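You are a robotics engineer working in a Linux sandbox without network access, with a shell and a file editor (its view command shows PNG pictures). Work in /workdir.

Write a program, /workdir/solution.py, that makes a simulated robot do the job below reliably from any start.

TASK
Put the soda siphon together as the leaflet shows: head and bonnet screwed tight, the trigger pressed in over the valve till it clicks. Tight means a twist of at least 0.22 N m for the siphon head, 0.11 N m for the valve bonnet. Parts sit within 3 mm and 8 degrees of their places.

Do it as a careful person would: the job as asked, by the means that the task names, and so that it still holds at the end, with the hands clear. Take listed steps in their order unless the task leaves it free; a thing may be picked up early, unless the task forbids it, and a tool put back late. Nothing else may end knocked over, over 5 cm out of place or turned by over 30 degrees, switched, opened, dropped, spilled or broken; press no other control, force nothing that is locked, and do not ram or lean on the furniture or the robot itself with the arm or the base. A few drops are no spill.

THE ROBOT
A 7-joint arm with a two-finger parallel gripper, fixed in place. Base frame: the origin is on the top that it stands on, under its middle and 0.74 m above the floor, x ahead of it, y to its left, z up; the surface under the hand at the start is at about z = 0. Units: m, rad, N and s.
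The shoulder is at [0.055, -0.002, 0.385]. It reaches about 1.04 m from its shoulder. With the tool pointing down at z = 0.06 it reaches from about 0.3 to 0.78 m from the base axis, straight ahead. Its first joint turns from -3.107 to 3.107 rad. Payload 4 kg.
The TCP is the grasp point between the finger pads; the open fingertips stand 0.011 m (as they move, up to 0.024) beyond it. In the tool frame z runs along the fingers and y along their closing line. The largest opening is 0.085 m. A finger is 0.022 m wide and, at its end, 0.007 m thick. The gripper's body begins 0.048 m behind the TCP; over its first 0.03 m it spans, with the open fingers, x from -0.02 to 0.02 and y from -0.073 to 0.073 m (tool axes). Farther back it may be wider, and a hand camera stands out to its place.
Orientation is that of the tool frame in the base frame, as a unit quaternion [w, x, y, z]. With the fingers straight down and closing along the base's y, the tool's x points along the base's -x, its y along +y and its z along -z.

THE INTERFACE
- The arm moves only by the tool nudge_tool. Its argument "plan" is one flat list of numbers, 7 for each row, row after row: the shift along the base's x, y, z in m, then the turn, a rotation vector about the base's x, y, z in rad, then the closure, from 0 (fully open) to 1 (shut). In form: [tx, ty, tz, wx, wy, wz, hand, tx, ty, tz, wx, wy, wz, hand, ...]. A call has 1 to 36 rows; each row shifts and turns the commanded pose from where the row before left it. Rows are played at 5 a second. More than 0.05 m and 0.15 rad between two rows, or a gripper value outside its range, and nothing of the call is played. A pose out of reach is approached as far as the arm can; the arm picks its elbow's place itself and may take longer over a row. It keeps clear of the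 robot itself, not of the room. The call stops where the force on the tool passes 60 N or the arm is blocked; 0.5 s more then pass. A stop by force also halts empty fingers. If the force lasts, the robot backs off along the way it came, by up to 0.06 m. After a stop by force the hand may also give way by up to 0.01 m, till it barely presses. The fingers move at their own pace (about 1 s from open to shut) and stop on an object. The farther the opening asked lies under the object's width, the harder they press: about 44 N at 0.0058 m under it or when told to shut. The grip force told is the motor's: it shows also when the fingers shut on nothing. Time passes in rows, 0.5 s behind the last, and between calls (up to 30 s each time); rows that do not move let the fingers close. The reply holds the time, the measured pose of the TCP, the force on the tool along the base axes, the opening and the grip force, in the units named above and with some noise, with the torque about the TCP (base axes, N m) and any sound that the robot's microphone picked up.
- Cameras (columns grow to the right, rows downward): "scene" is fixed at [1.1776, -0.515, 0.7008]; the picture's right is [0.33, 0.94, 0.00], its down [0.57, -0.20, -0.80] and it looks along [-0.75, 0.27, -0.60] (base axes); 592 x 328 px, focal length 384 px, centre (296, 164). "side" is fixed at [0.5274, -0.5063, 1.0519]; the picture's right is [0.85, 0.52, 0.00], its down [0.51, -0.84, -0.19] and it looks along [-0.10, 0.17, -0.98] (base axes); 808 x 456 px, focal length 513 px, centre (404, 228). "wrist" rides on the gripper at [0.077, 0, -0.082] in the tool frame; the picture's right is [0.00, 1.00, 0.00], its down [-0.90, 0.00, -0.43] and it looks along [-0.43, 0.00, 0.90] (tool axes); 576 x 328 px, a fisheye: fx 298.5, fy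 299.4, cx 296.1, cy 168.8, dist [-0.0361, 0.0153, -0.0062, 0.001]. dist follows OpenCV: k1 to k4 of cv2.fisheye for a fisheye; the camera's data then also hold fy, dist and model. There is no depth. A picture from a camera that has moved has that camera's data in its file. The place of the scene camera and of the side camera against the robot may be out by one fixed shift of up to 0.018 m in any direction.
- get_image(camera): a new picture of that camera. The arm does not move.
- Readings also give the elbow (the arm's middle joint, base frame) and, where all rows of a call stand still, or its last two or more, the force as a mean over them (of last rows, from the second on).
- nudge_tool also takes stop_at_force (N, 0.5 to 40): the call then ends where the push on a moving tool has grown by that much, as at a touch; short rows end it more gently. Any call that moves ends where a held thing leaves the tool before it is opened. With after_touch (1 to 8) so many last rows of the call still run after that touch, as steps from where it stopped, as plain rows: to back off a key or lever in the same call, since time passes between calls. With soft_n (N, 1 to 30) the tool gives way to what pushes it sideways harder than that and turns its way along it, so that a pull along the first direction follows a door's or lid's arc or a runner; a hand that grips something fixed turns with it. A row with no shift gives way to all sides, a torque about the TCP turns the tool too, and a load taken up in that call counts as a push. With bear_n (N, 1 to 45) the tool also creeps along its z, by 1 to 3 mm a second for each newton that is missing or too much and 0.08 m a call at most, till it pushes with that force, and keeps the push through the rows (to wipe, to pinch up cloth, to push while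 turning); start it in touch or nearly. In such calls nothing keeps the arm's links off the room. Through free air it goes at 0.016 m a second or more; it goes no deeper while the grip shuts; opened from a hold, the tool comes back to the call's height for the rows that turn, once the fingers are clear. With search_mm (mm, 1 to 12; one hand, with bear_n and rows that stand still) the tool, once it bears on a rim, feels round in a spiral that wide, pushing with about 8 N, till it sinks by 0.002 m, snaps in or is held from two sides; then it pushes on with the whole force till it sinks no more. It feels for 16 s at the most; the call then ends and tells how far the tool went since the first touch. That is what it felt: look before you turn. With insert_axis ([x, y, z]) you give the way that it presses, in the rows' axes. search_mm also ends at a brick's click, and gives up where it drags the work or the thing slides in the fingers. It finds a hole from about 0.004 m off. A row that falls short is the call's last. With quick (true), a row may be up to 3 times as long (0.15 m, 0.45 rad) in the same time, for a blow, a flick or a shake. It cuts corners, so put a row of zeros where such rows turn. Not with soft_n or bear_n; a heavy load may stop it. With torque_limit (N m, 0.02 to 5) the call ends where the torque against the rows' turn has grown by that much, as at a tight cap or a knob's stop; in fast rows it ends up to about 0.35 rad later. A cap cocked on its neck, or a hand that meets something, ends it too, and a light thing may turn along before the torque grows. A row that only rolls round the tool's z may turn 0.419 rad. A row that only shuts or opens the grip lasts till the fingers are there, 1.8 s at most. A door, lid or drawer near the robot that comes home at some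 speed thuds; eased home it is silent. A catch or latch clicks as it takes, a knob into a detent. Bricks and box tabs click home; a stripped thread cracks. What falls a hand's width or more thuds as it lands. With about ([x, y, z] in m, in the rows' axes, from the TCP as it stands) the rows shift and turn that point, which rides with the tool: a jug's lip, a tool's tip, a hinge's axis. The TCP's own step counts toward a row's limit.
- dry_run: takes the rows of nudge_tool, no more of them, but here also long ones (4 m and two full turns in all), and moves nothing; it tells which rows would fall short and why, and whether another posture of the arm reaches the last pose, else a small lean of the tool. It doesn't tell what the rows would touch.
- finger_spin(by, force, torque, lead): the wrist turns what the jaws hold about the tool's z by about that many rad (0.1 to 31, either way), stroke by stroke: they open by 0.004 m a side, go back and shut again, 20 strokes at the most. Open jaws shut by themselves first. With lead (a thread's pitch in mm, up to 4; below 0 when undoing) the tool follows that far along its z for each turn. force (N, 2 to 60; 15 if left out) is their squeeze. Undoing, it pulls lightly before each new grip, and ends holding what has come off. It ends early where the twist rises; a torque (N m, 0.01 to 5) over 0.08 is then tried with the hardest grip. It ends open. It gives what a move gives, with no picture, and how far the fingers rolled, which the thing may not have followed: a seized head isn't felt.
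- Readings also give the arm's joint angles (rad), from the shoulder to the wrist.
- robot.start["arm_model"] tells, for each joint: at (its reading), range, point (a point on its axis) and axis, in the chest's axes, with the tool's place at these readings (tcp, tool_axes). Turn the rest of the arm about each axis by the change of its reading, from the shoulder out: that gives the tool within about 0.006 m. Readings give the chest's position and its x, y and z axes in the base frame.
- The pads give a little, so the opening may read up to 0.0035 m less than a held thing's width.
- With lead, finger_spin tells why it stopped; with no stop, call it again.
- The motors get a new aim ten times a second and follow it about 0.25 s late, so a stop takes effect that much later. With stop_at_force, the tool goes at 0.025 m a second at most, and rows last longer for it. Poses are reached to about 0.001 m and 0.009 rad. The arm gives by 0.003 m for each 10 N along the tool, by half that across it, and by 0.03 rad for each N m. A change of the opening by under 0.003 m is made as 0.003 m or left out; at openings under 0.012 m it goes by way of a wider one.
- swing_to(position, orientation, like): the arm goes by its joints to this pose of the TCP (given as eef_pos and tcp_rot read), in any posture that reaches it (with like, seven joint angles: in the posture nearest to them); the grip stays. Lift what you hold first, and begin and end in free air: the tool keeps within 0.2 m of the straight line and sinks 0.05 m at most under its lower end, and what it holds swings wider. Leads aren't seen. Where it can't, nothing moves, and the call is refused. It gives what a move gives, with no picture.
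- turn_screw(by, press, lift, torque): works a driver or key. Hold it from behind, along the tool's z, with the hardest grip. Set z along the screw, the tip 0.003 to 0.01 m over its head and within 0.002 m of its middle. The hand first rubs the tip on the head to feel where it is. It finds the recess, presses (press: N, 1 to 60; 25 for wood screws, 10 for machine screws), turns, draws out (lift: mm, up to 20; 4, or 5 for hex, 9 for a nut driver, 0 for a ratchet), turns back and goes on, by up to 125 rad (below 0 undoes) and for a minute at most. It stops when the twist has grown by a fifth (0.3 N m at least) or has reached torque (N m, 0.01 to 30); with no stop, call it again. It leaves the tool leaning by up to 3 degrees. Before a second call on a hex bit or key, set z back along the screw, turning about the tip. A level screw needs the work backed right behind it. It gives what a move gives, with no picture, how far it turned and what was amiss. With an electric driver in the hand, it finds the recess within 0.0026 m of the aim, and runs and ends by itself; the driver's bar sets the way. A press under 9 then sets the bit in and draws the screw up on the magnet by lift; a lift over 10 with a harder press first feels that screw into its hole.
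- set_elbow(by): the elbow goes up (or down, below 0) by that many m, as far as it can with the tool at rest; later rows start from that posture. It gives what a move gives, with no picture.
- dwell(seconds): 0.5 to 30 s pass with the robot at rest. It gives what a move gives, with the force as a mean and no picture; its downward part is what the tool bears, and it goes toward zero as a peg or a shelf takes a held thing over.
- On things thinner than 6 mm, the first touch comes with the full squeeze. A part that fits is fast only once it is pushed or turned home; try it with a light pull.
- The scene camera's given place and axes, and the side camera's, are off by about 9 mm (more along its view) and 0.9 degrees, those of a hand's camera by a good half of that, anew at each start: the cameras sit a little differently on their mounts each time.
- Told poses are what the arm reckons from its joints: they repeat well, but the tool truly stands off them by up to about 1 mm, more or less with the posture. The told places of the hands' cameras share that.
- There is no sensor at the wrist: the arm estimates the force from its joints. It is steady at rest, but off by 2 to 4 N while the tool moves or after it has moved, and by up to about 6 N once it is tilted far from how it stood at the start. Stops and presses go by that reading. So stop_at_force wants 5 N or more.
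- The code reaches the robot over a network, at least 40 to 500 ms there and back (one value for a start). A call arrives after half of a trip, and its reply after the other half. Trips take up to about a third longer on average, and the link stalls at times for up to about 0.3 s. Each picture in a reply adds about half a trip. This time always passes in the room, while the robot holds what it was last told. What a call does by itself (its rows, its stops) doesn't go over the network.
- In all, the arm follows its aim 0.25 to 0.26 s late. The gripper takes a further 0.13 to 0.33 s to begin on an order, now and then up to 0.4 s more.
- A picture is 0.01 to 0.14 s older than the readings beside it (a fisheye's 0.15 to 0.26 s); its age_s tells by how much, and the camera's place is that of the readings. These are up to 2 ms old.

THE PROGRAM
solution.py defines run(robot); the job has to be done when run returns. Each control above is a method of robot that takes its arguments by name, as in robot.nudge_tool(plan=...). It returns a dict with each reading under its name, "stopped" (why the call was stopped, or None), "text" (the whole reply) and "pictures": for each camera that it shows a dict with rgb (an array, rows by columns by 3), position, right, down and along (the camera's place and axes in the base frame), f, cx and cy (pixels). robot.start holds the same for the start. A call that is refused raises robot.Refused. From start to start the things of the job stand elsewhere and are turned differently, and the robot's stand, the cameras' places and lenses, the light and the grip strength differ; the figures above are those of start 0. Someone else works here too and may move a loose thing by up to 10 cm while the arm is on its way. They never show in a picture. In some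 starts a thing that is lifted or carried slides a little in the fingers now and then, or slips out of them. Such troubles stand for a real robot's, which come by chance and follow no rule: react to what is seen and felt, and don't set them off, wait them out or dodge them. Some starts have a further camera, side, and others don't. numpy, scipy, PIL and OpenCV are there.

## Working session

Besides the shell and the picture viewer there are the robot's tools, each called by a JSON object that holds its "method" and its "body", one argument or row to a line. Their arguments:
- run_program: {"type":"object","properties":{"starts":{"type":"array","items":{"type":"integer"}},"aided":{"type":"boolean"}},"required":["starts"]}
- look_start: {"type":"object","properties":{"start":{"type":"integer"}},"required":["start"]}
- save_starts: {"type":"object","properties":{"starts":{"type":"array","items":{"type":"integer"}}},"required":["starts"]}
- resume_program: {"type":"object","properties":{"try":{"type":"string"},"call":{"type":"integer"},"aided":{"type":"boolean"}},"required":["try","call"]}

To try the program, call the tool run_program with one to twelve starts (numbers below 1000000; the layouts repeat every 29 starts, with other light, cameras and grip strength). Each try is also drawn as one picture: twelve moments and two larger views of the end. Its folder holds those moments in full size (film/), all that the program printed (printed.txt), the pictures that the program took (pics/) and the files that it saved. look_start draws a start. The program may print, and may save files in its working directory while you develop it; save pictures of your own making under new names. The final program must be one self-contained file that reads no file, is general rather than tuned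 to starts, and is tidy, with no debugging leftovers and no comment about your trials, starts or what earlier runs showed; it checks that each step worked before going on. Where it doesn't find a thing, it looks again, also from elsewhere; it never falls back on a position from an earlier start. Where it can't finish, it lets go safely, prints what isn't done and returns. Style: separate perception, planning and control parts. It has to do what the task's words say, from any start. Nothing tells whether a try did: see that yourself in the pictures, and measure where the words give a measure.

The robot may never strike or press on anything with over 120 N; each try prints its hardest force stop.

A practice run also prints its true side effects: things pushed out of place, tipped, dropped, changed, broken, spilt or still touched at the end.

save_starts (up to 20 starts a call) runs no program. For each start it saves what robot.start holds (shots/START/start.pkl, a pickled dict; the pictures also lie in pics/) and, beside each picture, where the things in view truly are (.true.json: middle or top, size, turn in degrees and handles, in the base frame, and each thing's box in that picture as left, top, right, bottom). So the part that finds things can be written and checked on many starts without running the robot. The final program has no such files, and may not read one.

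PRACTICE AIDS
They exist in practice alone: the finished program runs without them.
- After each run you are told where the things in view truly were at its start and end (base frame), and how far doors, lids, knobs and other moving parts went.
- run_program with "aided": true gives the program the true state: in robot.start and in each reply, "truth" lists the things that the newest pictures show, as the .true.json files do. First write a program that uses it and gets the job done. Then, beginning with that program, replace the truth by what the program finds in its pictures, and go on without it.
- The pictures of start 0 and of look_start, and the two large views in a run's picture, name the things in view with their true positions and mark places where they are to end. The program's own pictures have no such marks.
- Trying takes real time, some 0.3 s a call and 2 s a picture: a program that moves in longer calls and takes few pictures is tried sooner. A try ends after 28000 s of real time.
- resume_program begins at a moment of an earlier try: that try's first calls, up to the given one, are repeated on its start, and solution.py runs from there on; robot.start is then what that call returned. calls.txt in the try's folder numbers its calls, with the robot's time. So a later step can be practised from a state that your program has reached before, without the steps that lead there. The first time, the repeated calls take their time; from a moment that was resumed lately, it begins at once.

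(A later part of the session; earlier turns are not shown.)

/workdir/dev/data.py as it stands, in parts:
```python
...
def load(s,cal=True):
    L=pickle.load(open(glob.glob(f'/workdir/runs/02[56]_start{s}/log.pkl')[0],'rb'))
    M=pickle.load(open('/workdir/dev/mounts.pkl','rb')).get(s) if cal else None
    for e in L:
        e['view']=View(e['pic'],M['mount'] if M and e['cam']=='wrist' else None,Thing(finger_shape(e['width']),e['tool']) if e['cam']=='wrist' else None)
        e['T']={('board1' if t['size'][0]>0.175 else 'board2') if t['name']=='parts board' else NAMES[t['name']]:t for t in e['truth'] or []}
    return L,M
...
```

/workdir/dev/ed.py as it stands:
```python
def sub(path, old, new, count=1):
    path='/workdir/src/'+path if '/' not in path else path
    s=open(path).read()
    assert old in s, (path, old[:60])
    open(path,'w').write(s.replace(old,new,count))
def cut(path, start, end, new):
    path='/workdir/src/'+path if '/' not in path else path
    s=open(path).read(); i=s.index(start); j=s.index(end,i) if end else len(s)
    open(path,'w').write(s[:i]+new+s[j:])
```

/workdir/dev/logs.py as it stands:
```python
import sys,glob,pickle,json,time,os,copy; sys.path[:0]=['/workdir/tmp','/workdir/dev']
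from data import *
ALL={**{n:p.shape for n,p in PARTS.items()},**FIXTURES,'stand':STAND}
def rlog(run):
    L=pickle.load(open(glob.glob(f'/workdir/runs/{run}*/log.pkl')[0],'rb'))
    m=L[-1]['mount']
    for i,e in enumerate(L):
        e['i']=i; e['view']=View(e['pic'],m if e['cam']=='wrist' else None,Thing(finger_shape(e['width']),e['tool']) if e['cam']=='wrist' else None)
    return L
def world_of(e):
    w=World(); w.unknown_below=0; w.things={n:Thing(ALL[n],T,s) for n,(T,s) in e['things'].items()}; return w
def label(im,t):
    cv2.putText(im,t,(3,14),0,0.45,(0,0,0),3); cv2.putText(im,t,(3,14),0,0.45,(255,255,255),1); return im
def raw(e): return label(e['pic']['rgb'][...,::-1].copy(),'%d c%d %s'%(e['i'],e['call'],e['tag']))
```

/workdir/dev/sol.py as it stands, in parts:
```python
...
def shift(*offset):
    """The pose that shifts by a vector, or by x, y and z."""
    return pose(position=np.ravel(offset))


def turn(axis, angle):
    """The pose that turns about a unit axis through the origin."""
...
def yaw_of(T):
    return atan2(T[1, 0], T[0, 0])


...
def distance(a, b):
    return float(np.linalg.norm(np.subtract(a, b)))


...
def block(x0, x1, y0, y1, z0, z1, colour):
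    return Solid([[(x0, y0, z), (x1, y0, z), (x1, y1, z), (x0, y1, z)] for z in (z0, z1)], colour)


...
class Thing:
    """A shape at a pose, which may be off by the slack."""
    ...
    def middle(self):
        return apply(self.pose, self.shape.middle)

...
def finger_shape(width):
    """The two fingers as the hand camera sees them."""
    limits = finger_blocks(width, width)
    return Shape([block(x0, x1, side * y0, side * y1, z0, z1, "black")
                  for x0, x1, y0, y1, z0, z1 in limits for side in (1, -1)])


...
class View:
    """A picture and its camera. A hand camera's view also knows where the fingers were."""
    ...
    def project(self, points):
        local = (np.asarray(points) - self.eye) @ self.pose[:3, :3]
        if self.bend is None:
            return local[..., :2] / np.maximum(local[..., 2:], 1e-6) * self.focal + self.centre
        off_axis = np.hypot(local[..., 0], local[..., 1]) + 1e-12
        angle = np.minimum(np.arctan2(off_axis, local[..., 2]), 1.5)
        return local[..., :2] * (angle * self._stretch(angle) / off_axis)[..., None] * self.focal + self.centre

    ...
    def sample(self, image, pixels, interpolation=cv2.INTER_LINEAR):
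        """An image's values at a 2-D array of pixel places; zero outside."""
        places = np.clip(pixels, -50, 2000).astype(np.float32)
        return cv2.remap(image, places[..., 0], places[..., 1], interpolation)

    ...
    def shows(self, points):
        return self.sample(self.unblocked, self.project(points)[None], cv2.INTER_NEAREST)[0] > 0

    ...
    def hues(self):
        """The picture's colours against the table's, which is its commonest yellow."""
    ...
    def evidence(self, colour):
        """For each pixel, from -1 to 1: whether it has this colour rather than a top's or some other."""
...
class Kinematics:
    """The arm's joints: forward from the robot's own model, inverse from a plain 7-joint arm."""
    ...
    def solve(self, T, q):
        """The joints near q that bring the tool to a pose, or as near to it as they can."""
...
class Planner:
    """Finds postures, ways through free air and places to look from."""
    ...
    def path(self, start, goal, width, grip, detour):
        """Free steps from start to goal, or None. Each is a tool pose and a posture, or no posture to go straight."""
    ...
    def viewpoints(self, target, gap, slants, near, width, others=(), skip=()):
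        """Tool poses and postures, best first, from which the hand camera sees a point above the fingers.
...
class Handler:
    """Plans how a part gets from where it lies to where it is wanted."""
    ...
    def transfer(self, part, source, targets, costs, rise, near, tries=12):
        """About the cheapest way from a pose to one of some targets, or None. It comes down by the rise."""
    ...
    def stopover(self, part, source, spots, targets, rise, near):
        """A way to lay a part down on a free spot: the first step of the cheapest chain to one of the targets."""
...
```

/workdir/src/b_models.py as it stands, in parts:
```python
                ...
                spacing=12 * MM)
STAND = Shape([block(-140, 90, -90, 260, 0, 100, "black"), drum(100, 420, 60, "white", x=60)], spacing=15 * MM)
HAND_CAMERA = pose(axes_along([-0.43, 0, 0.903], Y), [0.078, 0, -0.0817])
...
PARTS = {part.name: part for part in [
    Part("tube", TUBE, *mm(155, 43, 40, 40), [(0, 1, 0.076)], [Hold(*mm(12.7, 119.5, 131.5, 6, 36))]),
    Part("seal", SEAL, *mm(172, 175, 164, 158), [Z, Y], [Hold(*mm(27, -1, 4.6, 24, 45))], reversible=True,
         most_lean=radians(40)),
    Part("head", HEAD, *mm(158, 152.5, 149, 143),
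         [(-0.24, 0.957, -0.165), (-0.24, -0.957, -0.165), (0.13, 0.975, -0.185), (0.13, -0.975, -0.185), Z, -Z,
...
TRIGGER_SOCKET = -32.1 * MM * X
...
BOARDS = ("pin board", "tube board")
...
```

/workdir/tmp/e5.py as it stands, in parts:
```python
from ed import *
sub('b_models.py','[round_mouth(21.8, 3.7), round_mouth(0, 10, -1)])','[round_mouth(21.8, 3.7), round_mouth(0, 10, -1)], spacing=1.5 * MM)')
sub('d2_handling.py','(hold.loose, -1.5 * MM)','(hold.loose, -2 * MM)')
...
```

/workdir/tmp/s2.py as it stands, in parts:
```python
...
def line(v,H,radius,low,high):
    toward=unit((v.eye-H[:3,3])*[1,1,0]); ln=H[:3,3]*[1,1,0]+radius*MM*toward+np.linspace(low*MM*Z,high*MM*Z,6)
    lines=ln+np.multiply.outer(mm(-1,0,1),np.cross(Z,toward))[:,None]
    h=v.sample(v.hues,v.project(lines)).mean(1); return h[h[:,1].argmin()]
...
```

View /workdir/tmp/m1.png

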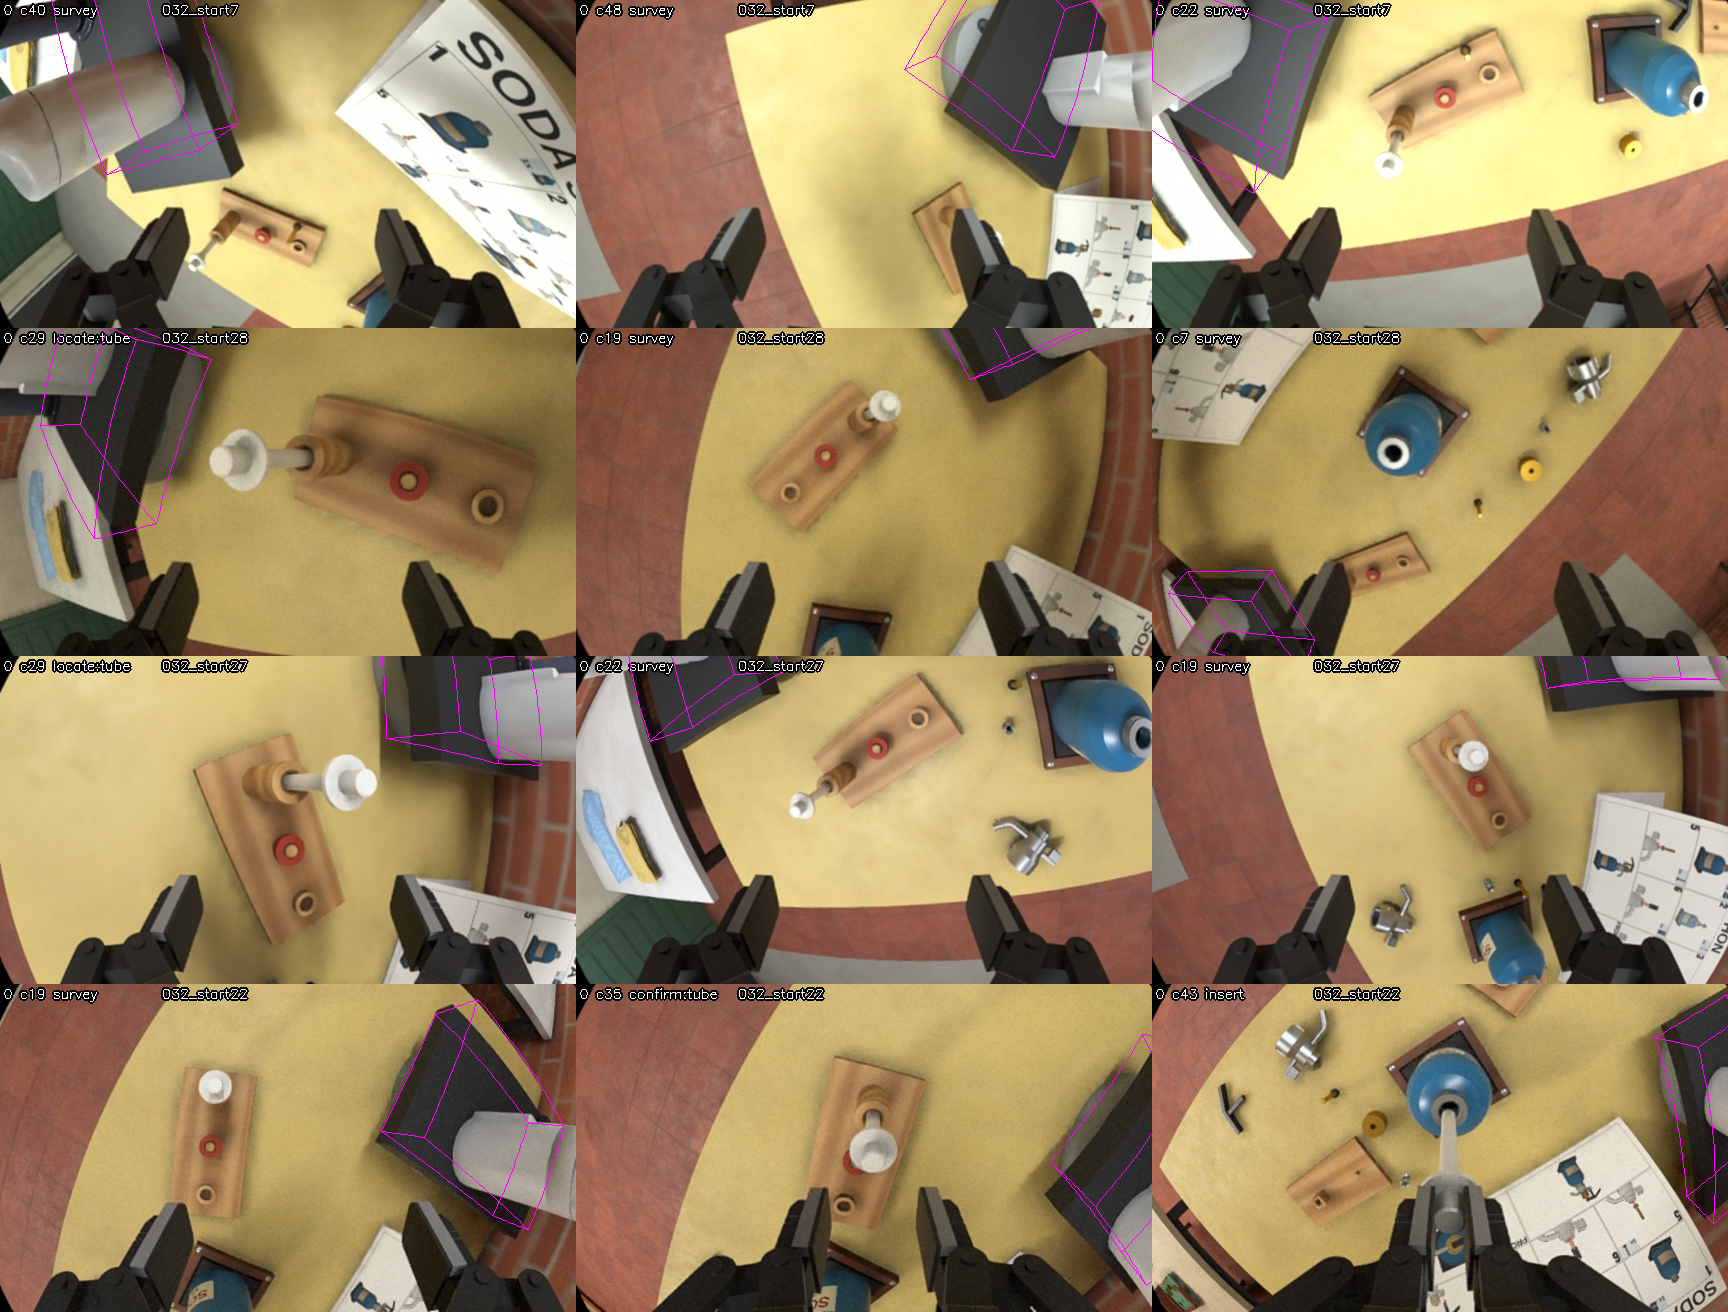

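```bash
cd /workdir && cat > tmp/st2.py <<'E'
import sys; sys.path[:0]=['dev','tmp']
from logs import *
from scipy.optimize import minimize
for run in sys.argv[1:]:
    L=pickle.load(open(f'runs/{run}/log.pkl','rb')); m=L[-1]['mount']; V=[]
    for e in L[:40]:
        if e['cam']!='wrist': continue
        v=View(e['pic'],m,Thing(finger_shape(e['width']),e['tool'])); P=np.array([[.09,-.11,.1],[-.08,-.11,.1],[.09,0.0,.1]])
        if v.shows(P).sum()>=2 and distance(v.eye,P[0])<0.5: V.append(v)
    # carve: cells that never show bare table
    xs,ys,zs=np.arange(-.2,.2,.005),np.arange(-.25,.1,.005),np.arange(0.0,.16,.01)
    out=[]
    for z in zs:
        G=np.dstack([*np.meshgrid(xs,ys),np.full((len(ys),len(xs)),z)]); free=np.zeros(G.shape[:2]); 
        for v in V:
            notdark=((v.hues[...,2]>-0.55)|(np.abs(v.hues[...,0])>0.15))&(v.unblocked>0)&((v.evidence('table')>0.5)|(v.hues[...,0]>0.15))
            free+=v.sample(notdark.astype(np.uint8),v.project(G),cv2.INTER_NEAREST)
        out.append(cv2.resize((255*np.minimum(free,2)/2).astype(np.uint8),None,fx=2.5,fy=2.5,interpolation=0)[::-1])
        im=out[-1]=np.dstack([out[-1]]*3)
        for x in(-.1,0,.1): cv2.line(im,(int((x+.2)*500),0),(int((x+.2)*500),999),(255,0,255),1)
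        for y in(-.2,-.1,0): cv2.line(im,(0,int((.1-y)*500)),(999,int((.1-y)*500)),(255,0,255),1)
        label(im,'%s z%.2f'%(run[9:],z))
    rows=globals().setdefault('rows',[]); rows.append(np.hstack(out[::2])); print(run,len(V))
cv2.imwrite('tmp/m1.png',np.vstack(rows))
E
OMP_NUM_THREADS=1 python tmp/st2.py 032_start7 032_start28 032_start27 032_start22 032_start23 032_start8
```

```text
032_start7 5
032_start28 4
032_start27 6
032_start22 6
032_start23 19
032_start8 2
```

View /workdir/tmp/m1.png

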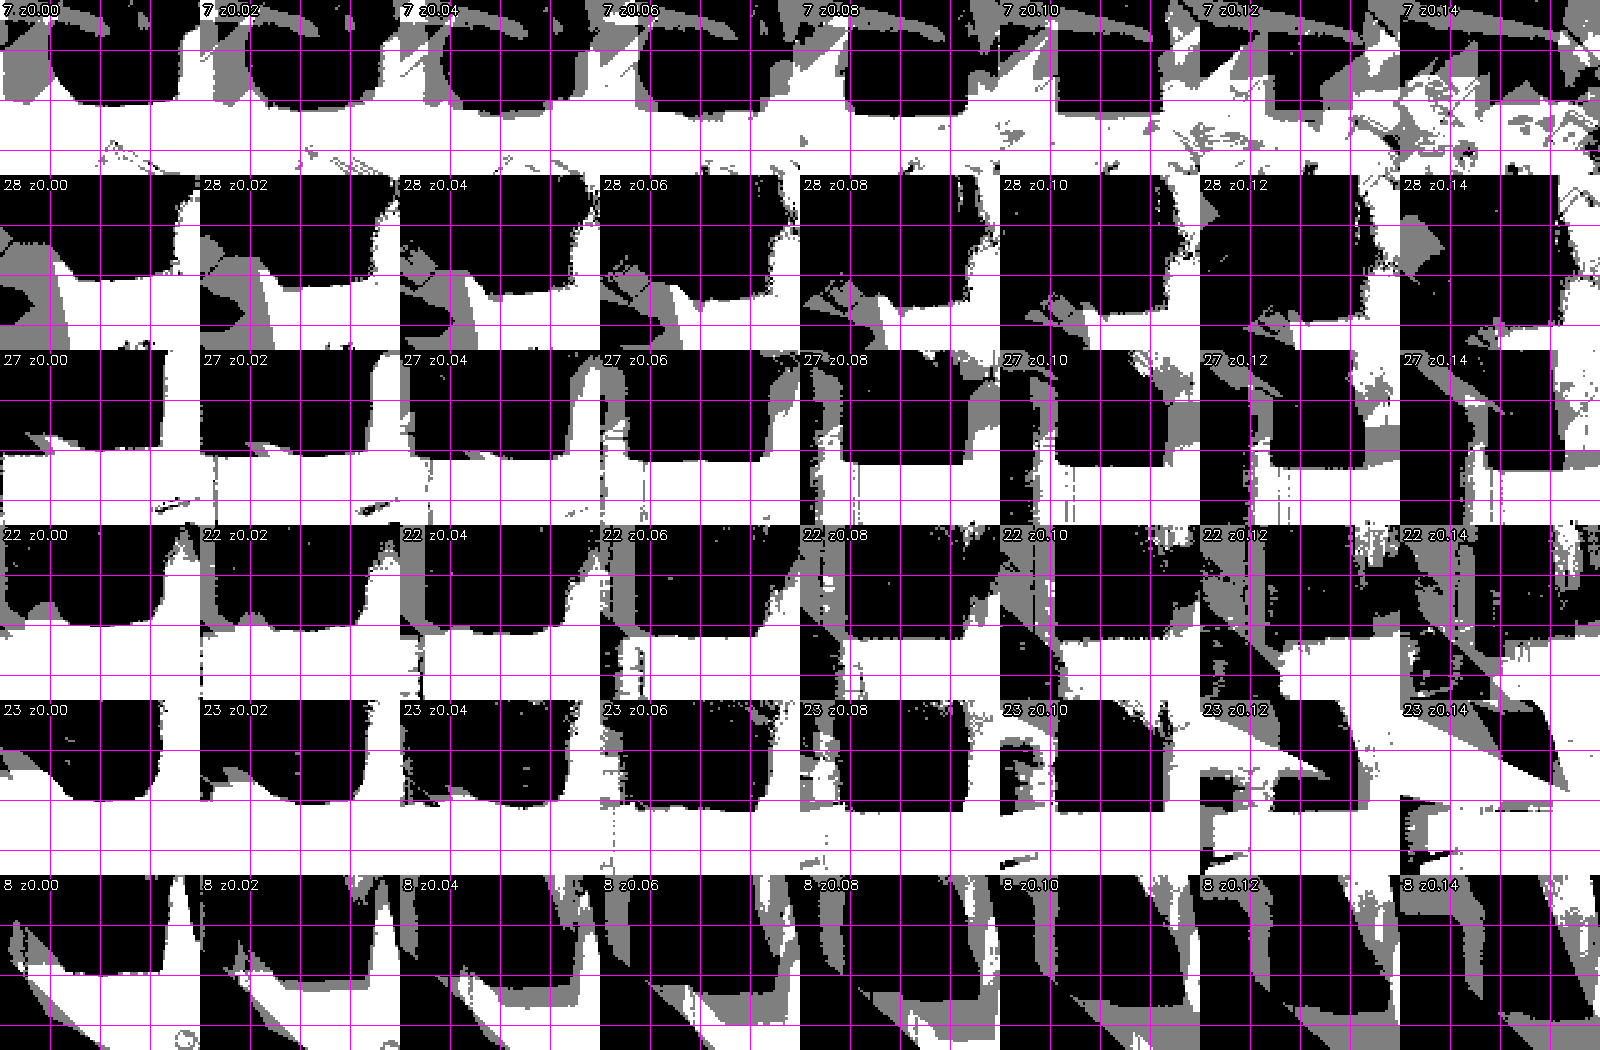

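```bash
cd /workdir && PYTHONPATH=dev python - <<'E'
from ed import *
sub('b_models.py','block(-140, 90, -90, 260, 0, 100, "black")','block(-140, 126, -126, 260, 0, 102, "black")')
E
./build.sh dev/trace.py; cat tmp/par2.sh; cat tmp/p1.py | head -50; cat > tmp/t27.py <<'E'
import sys; sys.path[:0]=['dev','tmp']
from logs import *
L=rlog('032_start27'); C,S=pickle.load(open('runs/032_start27/calls.pkl','rb'))
e=[e for e in L if e['call']>=302][0]; w=world_of(e); w.wall=e['wall']; P=Planner(Kinematics(S),w); w.table.outline=e['outline']
t=w.things['trigger']; print(t.middle,e['width'],{n:x.middle.round(2) for n,x in w.things.items()})
for more in (0,.05,.1,.16):
    r=list(P.viewpoints(t.middle,0.18+more,(0.5,0.3,0.7),e['q'],e['width'],[],('trigger',*BOARDS))); print(more,len(r),[ (T[:3,3].round(2), P.path(e['q'],P.kinematics.solve(T,q),e['width'],None,False) is not None) for T,q in r[:3]])
H=Handler(P); p=PARTS['trigger']; T=w.things['head'].pose; place=shift(*T[:2,3],p.release)@turn(Z,yaw_of(T))@shift(TRIGGER_SOCKET)
r=H.transfer(p,t.pose,[place],0,0.022,e['q']); print(r and (r.cost,r.grip.style[:4]))
spots=[np.array([.5,-.42,0]),np.array([.62,-.35,0])]
r=H.stopover(p,t.pose,spots,[place],0.022,e['q']); print(r and (r.cost,r.grip.style[:4]))
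E
OMP_NUM_THREADS=1 python tmp/t27.py
```

```text
#!/bin/bash
export OMP_NUM_THREADS=1; cd /workdir; s=$1; shift; (python $s $(seq -s, 0 14) "$@" > tmp/a.txt 2>&1 & python $s $(seq -s, 15 28) "$@" > tmp/b.txt 2>&1; wait); cat tmp/a.txt tmp/b.txt
import sys; sys.path[:0]=['dev','tmp']
from data import *
BJ=json.load(open('dev/bottles.json'))
for p in PARTS.values():
    t0=time.time(); g=grips_of(p); 
def setup(s):
    st=TR.start(s); w=World(); w.unknown_below=0; kin=Kinematics(st); pl=Planner(kin,w); h=Handler(pl); T=TR.truth(s)
    bx,by,byaw=BJ[str(s)]; B=shift(bx,by,0)@turn(Z,radians(byaw))
    w.things['bottle']=Thing(BOTTLE,B); w.things['holder']=Thing(HOLDER,B); w.things['leaflet']=Thing(LEAFLET,B@shift(0,0.28,0),0.004); w.wall=(B[:3,1],B[:3,1]@B[:3,3]+0.45)
    for n,t in T.items():
        n=NAMES.get(n,n)
        if n in SH: P=tpose(n,t,SH[n]); w.things[n]=Thing(SH[n],shift(0,0,max(0,-SH[n].lowest(P)))@P)
        elif n!='bottle': P=tpose(n,t,FX[n]); P[2,3]=0; w.things[FN.get(n,n)]=Thing(FX[n],P)
    return st,w,pl,h,B
if __name__=='__main__':
  for s in map(int,sys.argv[1].split(',')):
    st,w,pl,h,B=setup(s); q=pl.posture([shift(B[0,3],B[1,3],.3)@turn(X,pi)],np.array(st['joint angles']))[1]; out=[]
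    for n,p in PARTS.items():
        t0=time.time(); S=B@shift(-.0318*(n=='trigger'),0,p.release); targets=[S@turn(Z,a) for a in (circle(24) if n!='trigger' else [0])]; rise=p.entry-p.release+.012
        if n in w.things:
            src=w.things[n].pose; tr=h.transfer(p,src,targets,0,rise,q); tag=''
            if not tr:
                tr=h.stopover(p,src,[apply(B,[x,-.13,0]) for x in (-.13,.13)],targets,rise,q); tag='*'
            out.append(f"{n[:4]}{tag} "+(f"a{np.degrees(tr.grip.style[0]):.0f} b{tr.grip.style[1]*1e3:.0f} t{np.degrees(pi-tilt_of(tr.source@tr.grip.tool)):.0f} g{tr.grip.cost:.1f} c{tr.cost:.1f}" if tr else 'NONE')+f' {time.time()-t0:.0f}s')
        w.things[n]=Thing(p.shape,B@shift(-.0318*(n=='trigger'),0,p.seat),0)
    print(s,' | '.join(out),flush=True)
[ 0.43 -0.13  0.01] 0.0504 {'stand': array([-0.01,  0.07,  0.21]), 'bottle': array([ 0.45, -0.24,  0.08]), 'holder': array([ 0.45, -0.24,  0.01]), 'leaflet': array([0.49, 0.01, 0.13]), 'pin board': array([ 0.69, -0.2 ,  0.02]), 'tube board': array([ 0.2 , -0.23,  0.04]), 'tube': array([ 0.45, -0.24,  0.11]), 'seal': array([ 0.45, -0.24,  0.16]), 'head': array([ 0.44, -0.23,  0.17]), 'stem': array([ 0.45, -0.24,  0.2 ]), 'spring': array([ 0.45, -0.24,  0.2 ]), 'bonnet': array([ 0.45, -0.24,  0.2 ]), 'trigger': array([ 0.43, -0.13,  0.01])}
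0 0 []
0.05 34 [(array([ 0.44, -0.12,  0.14]), True), (array([ 0.43, -0.13,  0.14]), True), (array([ 0.45, -0.12,  0.14]), True)]
0.1 67 [(array([ 0.42, -0.13,  0.19]), True), (array([ 0.43, -0.13,  0.19]), True), (array([ 0.43, -0.13,  0.19]), True)]
0.16 98 [(array([ 0.36, -0.13,  0.24]), True), (array([ 0.41, -0.13,  0.25]), True), (array([ 0.41, -0.14,  0.25]), True)]
(np.float64(3.9592921724731793), (np.float64(1.3962634015954636), 0.004, 0.0, 3.141592653589793))
(np.float64(5.284472599782662), (np.float64(1.3962634015954636), 0.004, 0.0, 3.141592653589793))
```

```bash
cd /workdir && timeout 570 tmp/par2.sh tmp/p1.py | grep -o "^[0-9]* \|[a-z]*\* [^|]*\|[a-z*]* NONE\|[a-z]* a[^|]* c[5-9][^|]*" | tr '\n' ' ' | cut -c1-1500
```

```text
0  1  stem a100 b6 t5 g1.2 c5.7 1s  trig* a90 b2 t21 g0.1 c6.0 3s 2  trig* a90 b2 t0 g0.1 c4.6 2s 3  trig* a90 b2 t0 g0.1 c6.6 2s 4  trig* a72 b4 t18 g1.3 c6.7 1s 5  6  7  8  trig* a90 b2 t0 g0.1 c4.8 2s 9  trig* a90 b2 t0 g0.1 c5.1 2s 10  11  12  trig* a100 b4 t10 g0.3 c5.1 2s 13  14  15  trig* a66 b6 t24 g1.6 c7.2 2s 16  trig* a90 b2 t14 g0.1 c5.9 2s 17  trig* a90 b2 t0 g0.1 c4.9 3s 18  19  trig* a108 b4 t18 g0.4 c5.9 1s 20  21  22  trig* a100 b4 t10 g0.3 c5.1 2s 23  trig* a90 b2 t0 g0.1 c4.8 3s 24  trig* a90 b2 t0 g0.1 c4.5 2s 25  26  27  trig* a90 b2 t0 g0.2 c5.7 3s 28  trig* a90 b2 t0 g0.1 c4.5 2s 
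```

{"method": "run_program", "body": {
  "starts": [7,23,27,28,29,30,31,32,33,34,35,48],
  "aided": true
}}

```text
start 7: the program ran to its end; ended at 932 s after 368 calls; force stops 0; side effects: none; picture: runs/033_start7/film.png
truly, at the start (base frame, m): dip tube middle [0.021, -0.238, 0.078], turned -32.0 degrees; neck seal middle [0.072, -0.27, 0.027], turned -32.0 degrees; valve stem middle [0.133, -0.262, 0.035], turned -113.0 degrees; valve spring middle [0.264, -0.597, 0.012], turned -109.0 degrees; siphon head middle [0.431, -0.73, 0.016], turned 114.0 degrees; valve bonnet middle [0.155, -0.555, 0.011], turned -83.0 degrees; siphon trigger middle [0.376, -0.47, 0.007], turned 26.0 degrees; siphon bottle middle [0.255, -0.453, 0.078], turned -45.0 degrees; parts board middle [0.072, -0.27, 0.036], turned -32.0 degrees; parts board middle [0.453, -0.594, 0.017], turned -45.0 degrees; leaflet middle [0.436, -0.214, 0.133], turned -53.0 degrees
truly, at the end (base frame, m): dip tube middle [0.254, -0.453, 0.106], turned -6.0 degrees; neck seal middle [0.255, -0.454, 0.16], turned 30.0 degrees; valve stem middle [0.254, -0.453, 0.2], turned -45.0 degrees; valve spring middle [0.255, -0.453, 0.196], turned -15.0 degrees; siphon head middle [0.251, -0.442, 0.172], turned 107.0 degrees; valve bonnet middle [0.255, -0.453, 0.203], turned 16.0 degrees; siphon trigger middle [0.264, -0.486, 0.206], turned 105.0 degrees; siphon bottle middle [0.255, -0.453, 0.078], turned -45.0 degrees; parts board middle [0.453, -0.594, 0.017], turned -45.0 degrees
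The stem: it slipped out of the fingers.
The siphon is put together.

start 23: the program ran to its end; ended at 864 s after 350 calls; force stops 0; side effects: none; picture: runs/033_start23/film.png
truly, at the start (base frame, m): dip tube middle [0.169, -0.258, 0.078], turned 7.0 degrees; neck seal middle [0.228, -0.25, 0.027], turned 7.0 degrees; valve stem middle [0.414, -0.042, 0.023], turned -144.0 degrees; valve spring middle [0.471, -0.336, 0.012], turned 19.0 degrees; siphon head middle [0.676, -0.254, 0.016], turned -110.0 degrees; valve bonnet middle [0.474, -0.261, 0.011], turned -171.0 degrees; siphon trigger middle [0.716, -0.1, 0.007], turned 92.0 degrees; leaflet middle [0.506, 0.16, 0.133], turned 7.0 degrees; parts board middle [0.591, -0.093, 0.017], turned 19.0 degrees; siphon bottle middle [0.4, -0.14, 0.078], turned 0.0 degrees
truly, at the end (base frame, m): dip tube middle [0.4, -0.14, 0.106], turned 70.0 degrees; neck seal middle [0.4, -0.14, 0.16], turned 37.0 degrees; valve stem middle [0.4, -0.141, 0.2], turned -166.0 degrees; valve spring middle [0.4, -0.141, 0.196], turned 18.0 degrees; siphon head middle [0.408, -0.147, 0.172], turned -39.0 degrees; valve bonnet middle [0.4, -0.14, 0.203], turned -160.0 degrees; siphon trigger middle [0.373, -0.118, 0.206], turned -38.0 degrees; siphon bottle middle [0.4, -0.14, 0.078], turned 0.0 degrees; parts board middle [0.591, -0.093, 0.017], turned 19.0 degrees; leaflet middle [0.506, 0.16, 0.133], turned 7.0 degrees; parts board middle [0.228, -0.25, 0.036], turned 7.0 degrees
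The siphon is put together.

start 27: the program ran to its end; ended at 970 s after 344 calls; force stops 0; side effects: none; picture: runs/033_start27/film.png
truly, at the start (base frame, m): dip tube middle [0.142, -0.253, 0.078], turned 21.0 degrees; neck seal middle [0.198, -0.231, 0.027], turned 21.0 degrees; valve stem middle [0.372, -0.194, 0.023], turned 176.0 degrees; valve spring middle [0.353, -0.242, 0.012], turned -34.0 degrees; siphon head middle [0.353, -0.391, 0.016], turned 137.0 degrees; valve bonnet middle [0.816, -0.311, 0.011], turned 22.0 degrees; siphon trigger middle [0.431, -0.125, 0.007], turned 34.0 degrees; parts board middle [0.198, -0.231, 0.036], turned 21.0 degrees; siphon bottle middle [0.45, -0.24, 0.078], turned 0.0 degrees
truly, at the end (base frame, m): dip tube middle [0.451, -0.24, 0.106], turned 43.0 degrees; neck seal middle [0.451, -0.241, 0.16], turned 41.0 degrees; valve stem middle [0.451, -0.24, 0.2], turned -44.0 degrees; valve spring middle [0.45, -0.24, 0.196], turned 92.0 degrees; siphon head middle [0.442, -0.232, 0.172], turned 135.0 degrees; valve bonnet middle [0.45, -0.24, 0.203], turned 166.0 degrees; siphon trigger middle [0.475, -0.265, 0.206], turned 136.0 degrees; siphon bottle middle [0.45, -0.24, 0.078], turned 0.0 degrees; leaflet middle [0.491, 0.015, 0.133], turned -13.0 degrees; parts board middle [0.69, -0.2, 0.017], turned 0.0 degrees
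The siphon is put together.

start 28: the program ran to its end; ended at 918 s after 379 calls; force stops 0; side effects: none; picture: runs/033_start28/film.png
truly, at the start (base frame, m): dip tube middle [0.067, -0.275, 0.078], turned -74.0 degrees; neck seal middle [0.083, -0.333, 0.027], turned -74.0 degrees; valve stem middle [0.186, -0.528, 0.023], turned 121.0 degrees; valve spring middle [0.292, -0.639, 0.012], turned 176.0 degrees; siphon head middle [0.367, -0.718, 0.016], turned -63.0 degrees; valve bonnet middle [0.233, -0.611, 0.011], turned -160.0 degrees; siphon trigger middle [0.482, -0.548, 0.019], turned 64.0 degrees; leaflet middle [0.552, -0.266, 0.133], turned -57.0 degrees; siphon bottle middle [0.325, -0.453, 0.078], turned -45.0 degrees
truly, at the end (base frame, m): dip tube middle [0.325, -0.453, 0.106], turned 0.0 degrees; neck seal middle [0.325, -0.452, 0.16], turned 8.0 degrees; valve stem middle [0.325, -0.452, 0.2], turned -111.0 degrees; siphon head middle [0.322, -0.442, 0.172], turned 107.0 degrees; valve bonnet middle [0.325, -0.453, 0.203], turned -85.0 degrees; siphon trigger middle [0.336, -0.486, 0.206], turned 106.0 degrees; siphon bottle middle [0.325, -0.453, 0.078], turned -45.0 degrees; leaflet middle [0.552, -0.266, 0.133], turned -57.0 degrees; parts board middle [0.503, -0.612, 0.017], turned -53.0 degrees
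The bonnet: the fingers closed to 24.0 mm on it.
The trigger: it slipped out of the fingers.
The siphon is put together.

start 29: the program ran to its end; ended at 809 s after 325 calls; force stops 0; side effects: none; picture: runs/033_start29/film.png
truly, at the start (base frame, m): dip tube middle [0.146, -0.303, 0.078], turned -19.0 degrees; neck seal middle [0.203, -0.323, 0.027], turned -19.0 degrees; valve stem middle [0.288, -0.156, 0.023], turned -100.0 degrees; valve spring middle [0.48, -0.378, 0.012], turned 133.0 degrees; siphon head middle [0.671, -0.306, 0.016], turned 146.0 degrees; valve bonnet middle [0.826, -0.108, 0.011], turned -52.0 degrees; siphon trigger middle [0.521, -0.13, 0.007], turned -85.0 degrees; leaflet middle [0.472, 0.047, 0.133], turned -2.0 degrees; siphon bottle middle [0.45, -0.24, 0.078], turned 0.0 degrees; parts board middle [0.69, -0.2, 0.017], turned 0.0 degrees
truly, at the end (base frame, m): dip tube middle [0.45, -0.241, 0.106], turned 30.0 degrees; neck seal middle [0.45, -0.241, 0.16], turned 56.0 degrees; valve stem middle [0.45, -0.24, 0.2], turned 40.0 degrees; siphon head middle [0.44, -0.235, 0.172], turned 155.0 degrees; valve bonnet middle [0.45, -0.24, 0.203], turned 123.0 degrees; siphon trigger middle [0.482, -0.255, 0.206], turned 156.0 degrees; siphon bottle middle [0.45, -0.24, 0.078], turned 0.0 degrees; parts board middle [0.69, -0.2, 0.017], turned 0.0 degrees; leaflet middle [0.472, 0.047, 0.133], turned -2.0 degrees
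The siphon is put together.

start 30: the program ran to its end; ended at 816 s after 400 calls; force stops 0; side effects: none; picture: runs/033_start30/film.png
truly, at the start (base frame, m): dip tube middle [0.258, -0.238, 0.078], turned 16.0 degrees; neck seal middle [0.316, -0.221, 0.027], turned 16.0 degrees; valve stem middle [0.27, -0.153, 0.005], turned -164.0 degrees; valve spring middle [0.375, -0.075, 0.012], turned 98.0 degrees; siphon head middle [0.601, -0.043, 0.016], turned 71.0 degrees; valve bonnet middle [0.737, -0.267, 0.011], turned 24.0 degrees; siphon trigger middle [0.792, -0.132, 0.013], turned 151.0 degrees; siphon bottle middle [0.5, -0.14, 0.078], turned 0.0 degrees; parts board middle [0.316, -0.221, 0.036], turned 16.0 degrees
truly, at the end (base frame, m): dip tube middle [0.5, -0.14, 0.106], turned 47.0 degrees; neck seal middle [0.499, -0.14, 0.16], turned 50.0 degrees; valve stem middle [0.482, -0.317, 0.005], turned 50.0 degrees; valve spring middle [0.375, -0.075, 0.012], turned 98.0 degrees; siphon head middle [0.489, -0.139, 0.172], turned 174.0 degrees; valve bonnet middle [0.737, -0.267, 0.011], turned 24.0 degrees; siphon trigger middle [0.792, -0.132, 0.013], turned 151.0 degrees; siphon bottle middle [0.5, -0.14, 0.078], turned -1.0 degrees; parts board middle [0.316, -0.221, 0.036], turned 16.0 degrees
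The stem: no free way was found.
The stem: no free way was found.
The stem: no free way was found.
The stem: no free way was found.
The stem: the fingers closed to 0.0 mm on it.
The stem: the fingers closed to 0.0 mm on it.
The stem: the fingers closed to 0.0 mm on it.
The stem: the fingers closed to 0.0 mm on it.
The stem: the fingers closed to 0.0 mm on it.
The stem: the fingers closed to 0.0 mm on it.
The stem: the fingers closed to 0.0 mm on it.
The stem: the fingers closed to 0.0 mm on it.
Not finished: the stem couldn't be fitted. Still to be fitted: stem, spring, bonnet, trigger.

start 31: the program ran to its end; ended at 991 s after 460 calls; force stops 0; side effects: none; picture: runs/033_start31/film.png
truly, at the start (base frame, m): dip tube middle [0.151, -0.211, 0.078], turned -68.0 degrees; neck seal middle [0.173, -0.267, 0.027], turned -68.0 degrees; valve stem middle [0.015, -0.388, 0.023], turned 2.0 degrees; valve spring middle [0.196, -0.646, 0.012], turned 109.0 degrees; siphon head middle [0.117, -0.51, 0.016], turned -132.0 degrees; valve bonnet middle [0.417, -0.77, 0.011], turned 99.0 degrees; siphon trigger middle [0.261, -0.611, 0.007], turned 79.0 degrees; leaflet middle [0.527, -0.341, 0.133], turned -45.0 degrees; siphon bottle middle [0.29, -0.488, 0.078], turned -45.0 degrees; parts board middle [0.173, -0.267, 0.036], turned -68.0 degrees
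truly, at the end (base frame, m): dip tube middle [0.289, -0.488, 0.106], turned 19.0 degrees; neck seal middle [0.29, -0.487, 0.16], turned 16.0 degrees; valve stem middle [0.113, -0.501, 0.005], turned 118.0 degrees; valve spring middle [0.196, -0.646, 0.012], turned 109.0 degrees; siphon head middle [0.284, -0.478, 0.172], turned 115.0 degrees; valve bonnet middle [0.417, -0.77, 0.011], turned 99.0 degrees; siphon trigger middle [0.261, -0.611, 0.007], turned 79.0 degrees; siphon bottle middle [0.289, -0.488, 0.078], turned -45.0 degrees; parts board middle [0.173, -0.267, 0.036], turned -68.0 degrees
The tube: it slipped out of the fingers.
The stem: it slipped out of the fingers.
The stem: it slipped out of the fingers.
The stem: the fingers closed to 0.0 mm on it.
The stem: the fingers closed to 0.0 mm on it.
The stem: the fingers closed to 0.0 mm on it.
The stem: the fingers closed to 0.0 mm on it.
The stem: the fingers closed to 0.0 mm on it.
The stem: the fingers closed to 0.0 mm on it.
The stem: it doesn't go in.
The stem: the fingers closed to 0.0 mm on it.
The stem: the fingers closed to 0.0 mm on it.
The stem: the fingers closed to 0.0 mm on it.
Not finished: the stem couldn't be fitted. Still to be fitted: stem, spring, bonnet, trigger.

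start 32: the program ran to its end; ended at 826 s after 327 calls; force stops 0; side effects: none; picture: runs/033_start32/film.png
truly, at the start (base frame, m): dip tube middle [0.83, -0.09, 0.078], turned 153.0 degrees; neck seal middle [0.776, -0.063, 0.027], turned 153.0 degrees; valve stem middle [0.527, -0.097, 0.023], turned -138.0 degrees; valve spring middle [0.386, -0.14, 0.012], turned 20.0 degrees; siphon head middle [0.515, 0.093, 0.016], turned -48.0 degrees; valve bonnet middle [0.373, 0.145, 0.011], turned 173.0 degrees; siphon trigger middle [0.287, -0.142, 0.007], turned -1.0 degrees; siphon bottle middle [0.55, -0.01, 0.078], turned 180.0 degrees; parts board middle [0.31, -0.05, 0.017], turned 180.0 degrees; leaflet middle [0.668, -0.294, 0.133], turned 177.0 degrees
truly, at the end (base frame, m): dip tube middle [0.55, -0.01, 0.106], turned 16.0 degrees; neck seal middle [0.551, -0.01, 0.16], turned 46.0 degrees; valve stem middle [0.55, -0.01, 0.2], turned -85.0 degrees; valve spring middle [0.55, -0.01, 0.196], turned 105.0 degrees; siphon head middle [0.561, -0.01, 0.172], turned 3.0 degrees; valve bonnet middle [0.55, -0.01, 0.203], turned 130.0 degrees; siphon trigger middle [0.515, -0.012, 0.206], turned 5.0 degrees; siphon bottle middle [0.55, -0.01, 0.078], turned 180.0 degrees; parts board middle [0.31, -0.05, 0.017], turned 180.0 degrees; leaflet middle [0.668, -0.294, 0.133], turned 177.0 degrees
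The siphon is put together.

start 33: the program ran to its end; ended at 970 s after 354 calls; force stops 0; side effects: none; picture: runs/033_start33/film.png
truly, at the start (base frame, m): dip tube middle [0.174, -0.206, 0.078], turned 1.0 degrees; neck seal middle [0.234, -0.205, 0.027], turned 1.0 degrees; valve stem middle [0.543, -0.422, 0.023], turned 0.0 degrees; valve spring middle [0.463, -0.319, 0.012], turned -139.0 degrees; siphon head middle [0.626, -0.348, 0.016], turned 65.0 degrees; valve bonnet middle [0.379, -0.308, 0.011], turned -153.0 degrees; siphon trigger middle [0.769, -0.432, 0.007], turned 140.0 degrees; parts board middle [0.234, -0.205, 0.036], turned 1.0 degrees; siphon bottle middle [0.5, -0.24, 0.078], turned 0.0 degrees
truly, at the end (base frame, m): dip tube middle [0.5, -0.241, 0.106], turned 60.0 degrees; neck seal middle [0.5, -0.241, 0.16], turned 45.0 degrees; valve stem middle [0.5, -0.241, 0.2], turned 132.0 degrees; valve spring middle [0.5, -0.241, 0.196], turned 12.0 degrees; siphon head middle [0.492, -0.232, 0.172], turned 137.0 degrees; valve bonnet middle [0.5, -0.24, 0.203], turned -20.0 degrees; siphon trigger middle [0.525, -0.264, 0.206], turned 138.0 degrees; siphon bottle middle [0.5, -0.24, 0.078], turned -1.0 degrees; leaflet middle [0.557, 0.043, 0.133], turned 7.0 degrees; parts board middle [0.74, -0.2, 0.017], turned 0.0 degrees
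The siphon is put together.

start 34: the program ran to its end; ended at 935 s after 326 calls; force stops 0; side effects: none; picture: runs/033_start34/film.png
truly, at the start (base frame, m): dip tube middle [0.209, -0.197, 0.078], turned 31.0 degrees; neck seal middle [0.261, -0.166, 0.027], turned 31.0 degrees; valve stem middle [0.517, -0.026, 0.023], turned 111.0 degrees; valve spring middle [0.751, -0.194, 0.012], turned 136.0 degrees; siphon head middle [0.845, -0.174, 0.016], turned -84.0 degrees; valve bonnet middle [0.44, -0.346, 0.011], turned -55.0 degrees; siphon trigger middle [0.682, -0.278, 0.019], turned -140.0 degrees; siphon bottle middle [0.45, -0.14, 0.078], turned 0.0 degrees; parts board middle [0.626, -0.229, 0.017], turned -19.0 degrees; parts board middle [0.261, -0.166, 0.036], turned 31.0 degrees; leaflet middle [0.389, 0.131, 0.133], turned 1.0 degrees
truly, at the end (base frame, m): dip tube middle [0.45, -0.14, 0.106], turned 10.0 degrees; neck seal middle [0.45, -0.14, 0.16], turned 34.0 degrees; valve spring middle [0.449, -0.14, 0.196], turned 25.0 degrees; siphon head middle [0.44, -0.135, 0.172], turned 154.0 degrees; valve bonnet middle [0.45, -0.14, 0.203], turned 85.0 degrees; siphon trigger middle [0.481, -0.156, 0.206], turned 155.0 degrees; siphon bottle middle [0.45, -0.14, 0.078], turned 0.0 degrees; parts board middle [0.626, -0.229, 0.017], turned -19.0 degrees; leaflet middle [0.389, 0.131, 0.133], turned 1.0 degrees
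The siphon is put together.

start 35: the program ran to its end; ended at 997 s after 365 calls; force stops 0; side effects: none; picture: runs/033_start35/film.png
truly, at the start (base frame, m): dip tube middle [0.831, 0.051, 0.078], turned -179.0 degrees; neck seal middle [0.771, 0.05, 0.027], turned -179.0 degrees; valve stem middle [0.732, -0.039, 0.023], turned 76.0 degrees; valve spring middle [0.609, 0.021, 0.012], turned 81.0 degrees; siphon head middle [0.319, 0.188, 0.016], turned 157.0 degrees; valve bonnet middle [0.444, -0.094, 0.011], turned -138.0 degrees; siphon trigger middle [0.46, 0.131, 0.007], turned -165.0 degrees; siphon bottle middle [0.5, 0.04, 0.078], turned 180.0 degrees; parts board middle [0.26, 0.0, 0.017], turned 180.0 degrees
truly, at the end (base frame, m): dip tube middle [0.5, 0.04, 0.106], turned 38.0 degrees; neck seal middle [0.5, 0.04, 0.16], turned 48.0 degrees; valve stem middle [0.5, 0.04, 0.2], turned 86.0 degrees; valve spring middle [0.5, 0.04, 0.196], turned 70.0 degrees; siphon head middle [0.511, 0.04, 0.172], turned 3.0 degrees; valve bonnet middle [0.5, 0.04, 0.203], turned -124.0 degrees; siphon trigger middle [0.465, 0.038, 0.206], turned 1.0 degrees; siphon bottle middle [0.5, 0.04, 0.078], turned -180.0 degrees; leaflet middle [0.55, -0.251, 0.133], turned -176.0 degrees; parts board middle [0.26, 0.0, 0.017], turned 180.0 degrees
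The spring: the fingers closed to 9.9 mm on it.
The siphon is put together.

start 48: the program ran to its end; ended at 940 s after 373 calls; force stops 0; side effects: none; picture: runs/033_start48/film.png
truly, at the start (base frame, m): dip tube middle [0.306, -0.019, 0.078], turned 31.0 degrees; neck seal middle [0.357, 0.012, 0.027], turned 31.0 degrees; valve stem middle [0.371, 0.177, 0.023], turned -100.0 degrees; valve spring middle [0.448, 0.116, 0.012], turned 140.0 degrees; siphon head middle [0.609, 0.192, 0.016], turned -165.0 degrees; valve bonnet middle [0.642, 0.303, 0.011], turned -164.0 degrees; siphon trigger middle [0.742, 0.435, 0.007], turned 143.0 degrees; siphon bottle middle [0.453, 0.255, 0.078], turned 45.0 degrees; parts board middle [0.357, 0.012, 0.036], turned 31.0 degrees; leaflet middle [0.235, 0.321, 0.133], turned 58.0 degrees
truly, at the end (base frame, m): dip tube middle [0.453, 0.254, 0.106], turned 1.0 degrees; neck seal middle [0.454, 0.255, 0.16], turned 39.0 degrees; valve stem middle [0.453, 0.255, 0.2], turned 167.0 degrees; valve spring middle [0.453, 0.255, 0.196], turned -35.0 degrees; siphon head middle [0.444, 0.248, 0.172], turned -142.0 degrees; valve bonnet middle [0.453, 0.255, 0.203], turned 91.0 degrees; siphon trigger middle [0.481, 0.276, 0.208], turned -142.0 degrees; siphon bottle middle [0.453, 0.255, 0.078], turned 45.0 degrees; leaflet middle [0.235, 0.321, 0.133], turned 58.0 degrees; parts board middle [0.594, 0.453, 0.017], turned 45.0 degrees
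The siphon is put together.
```

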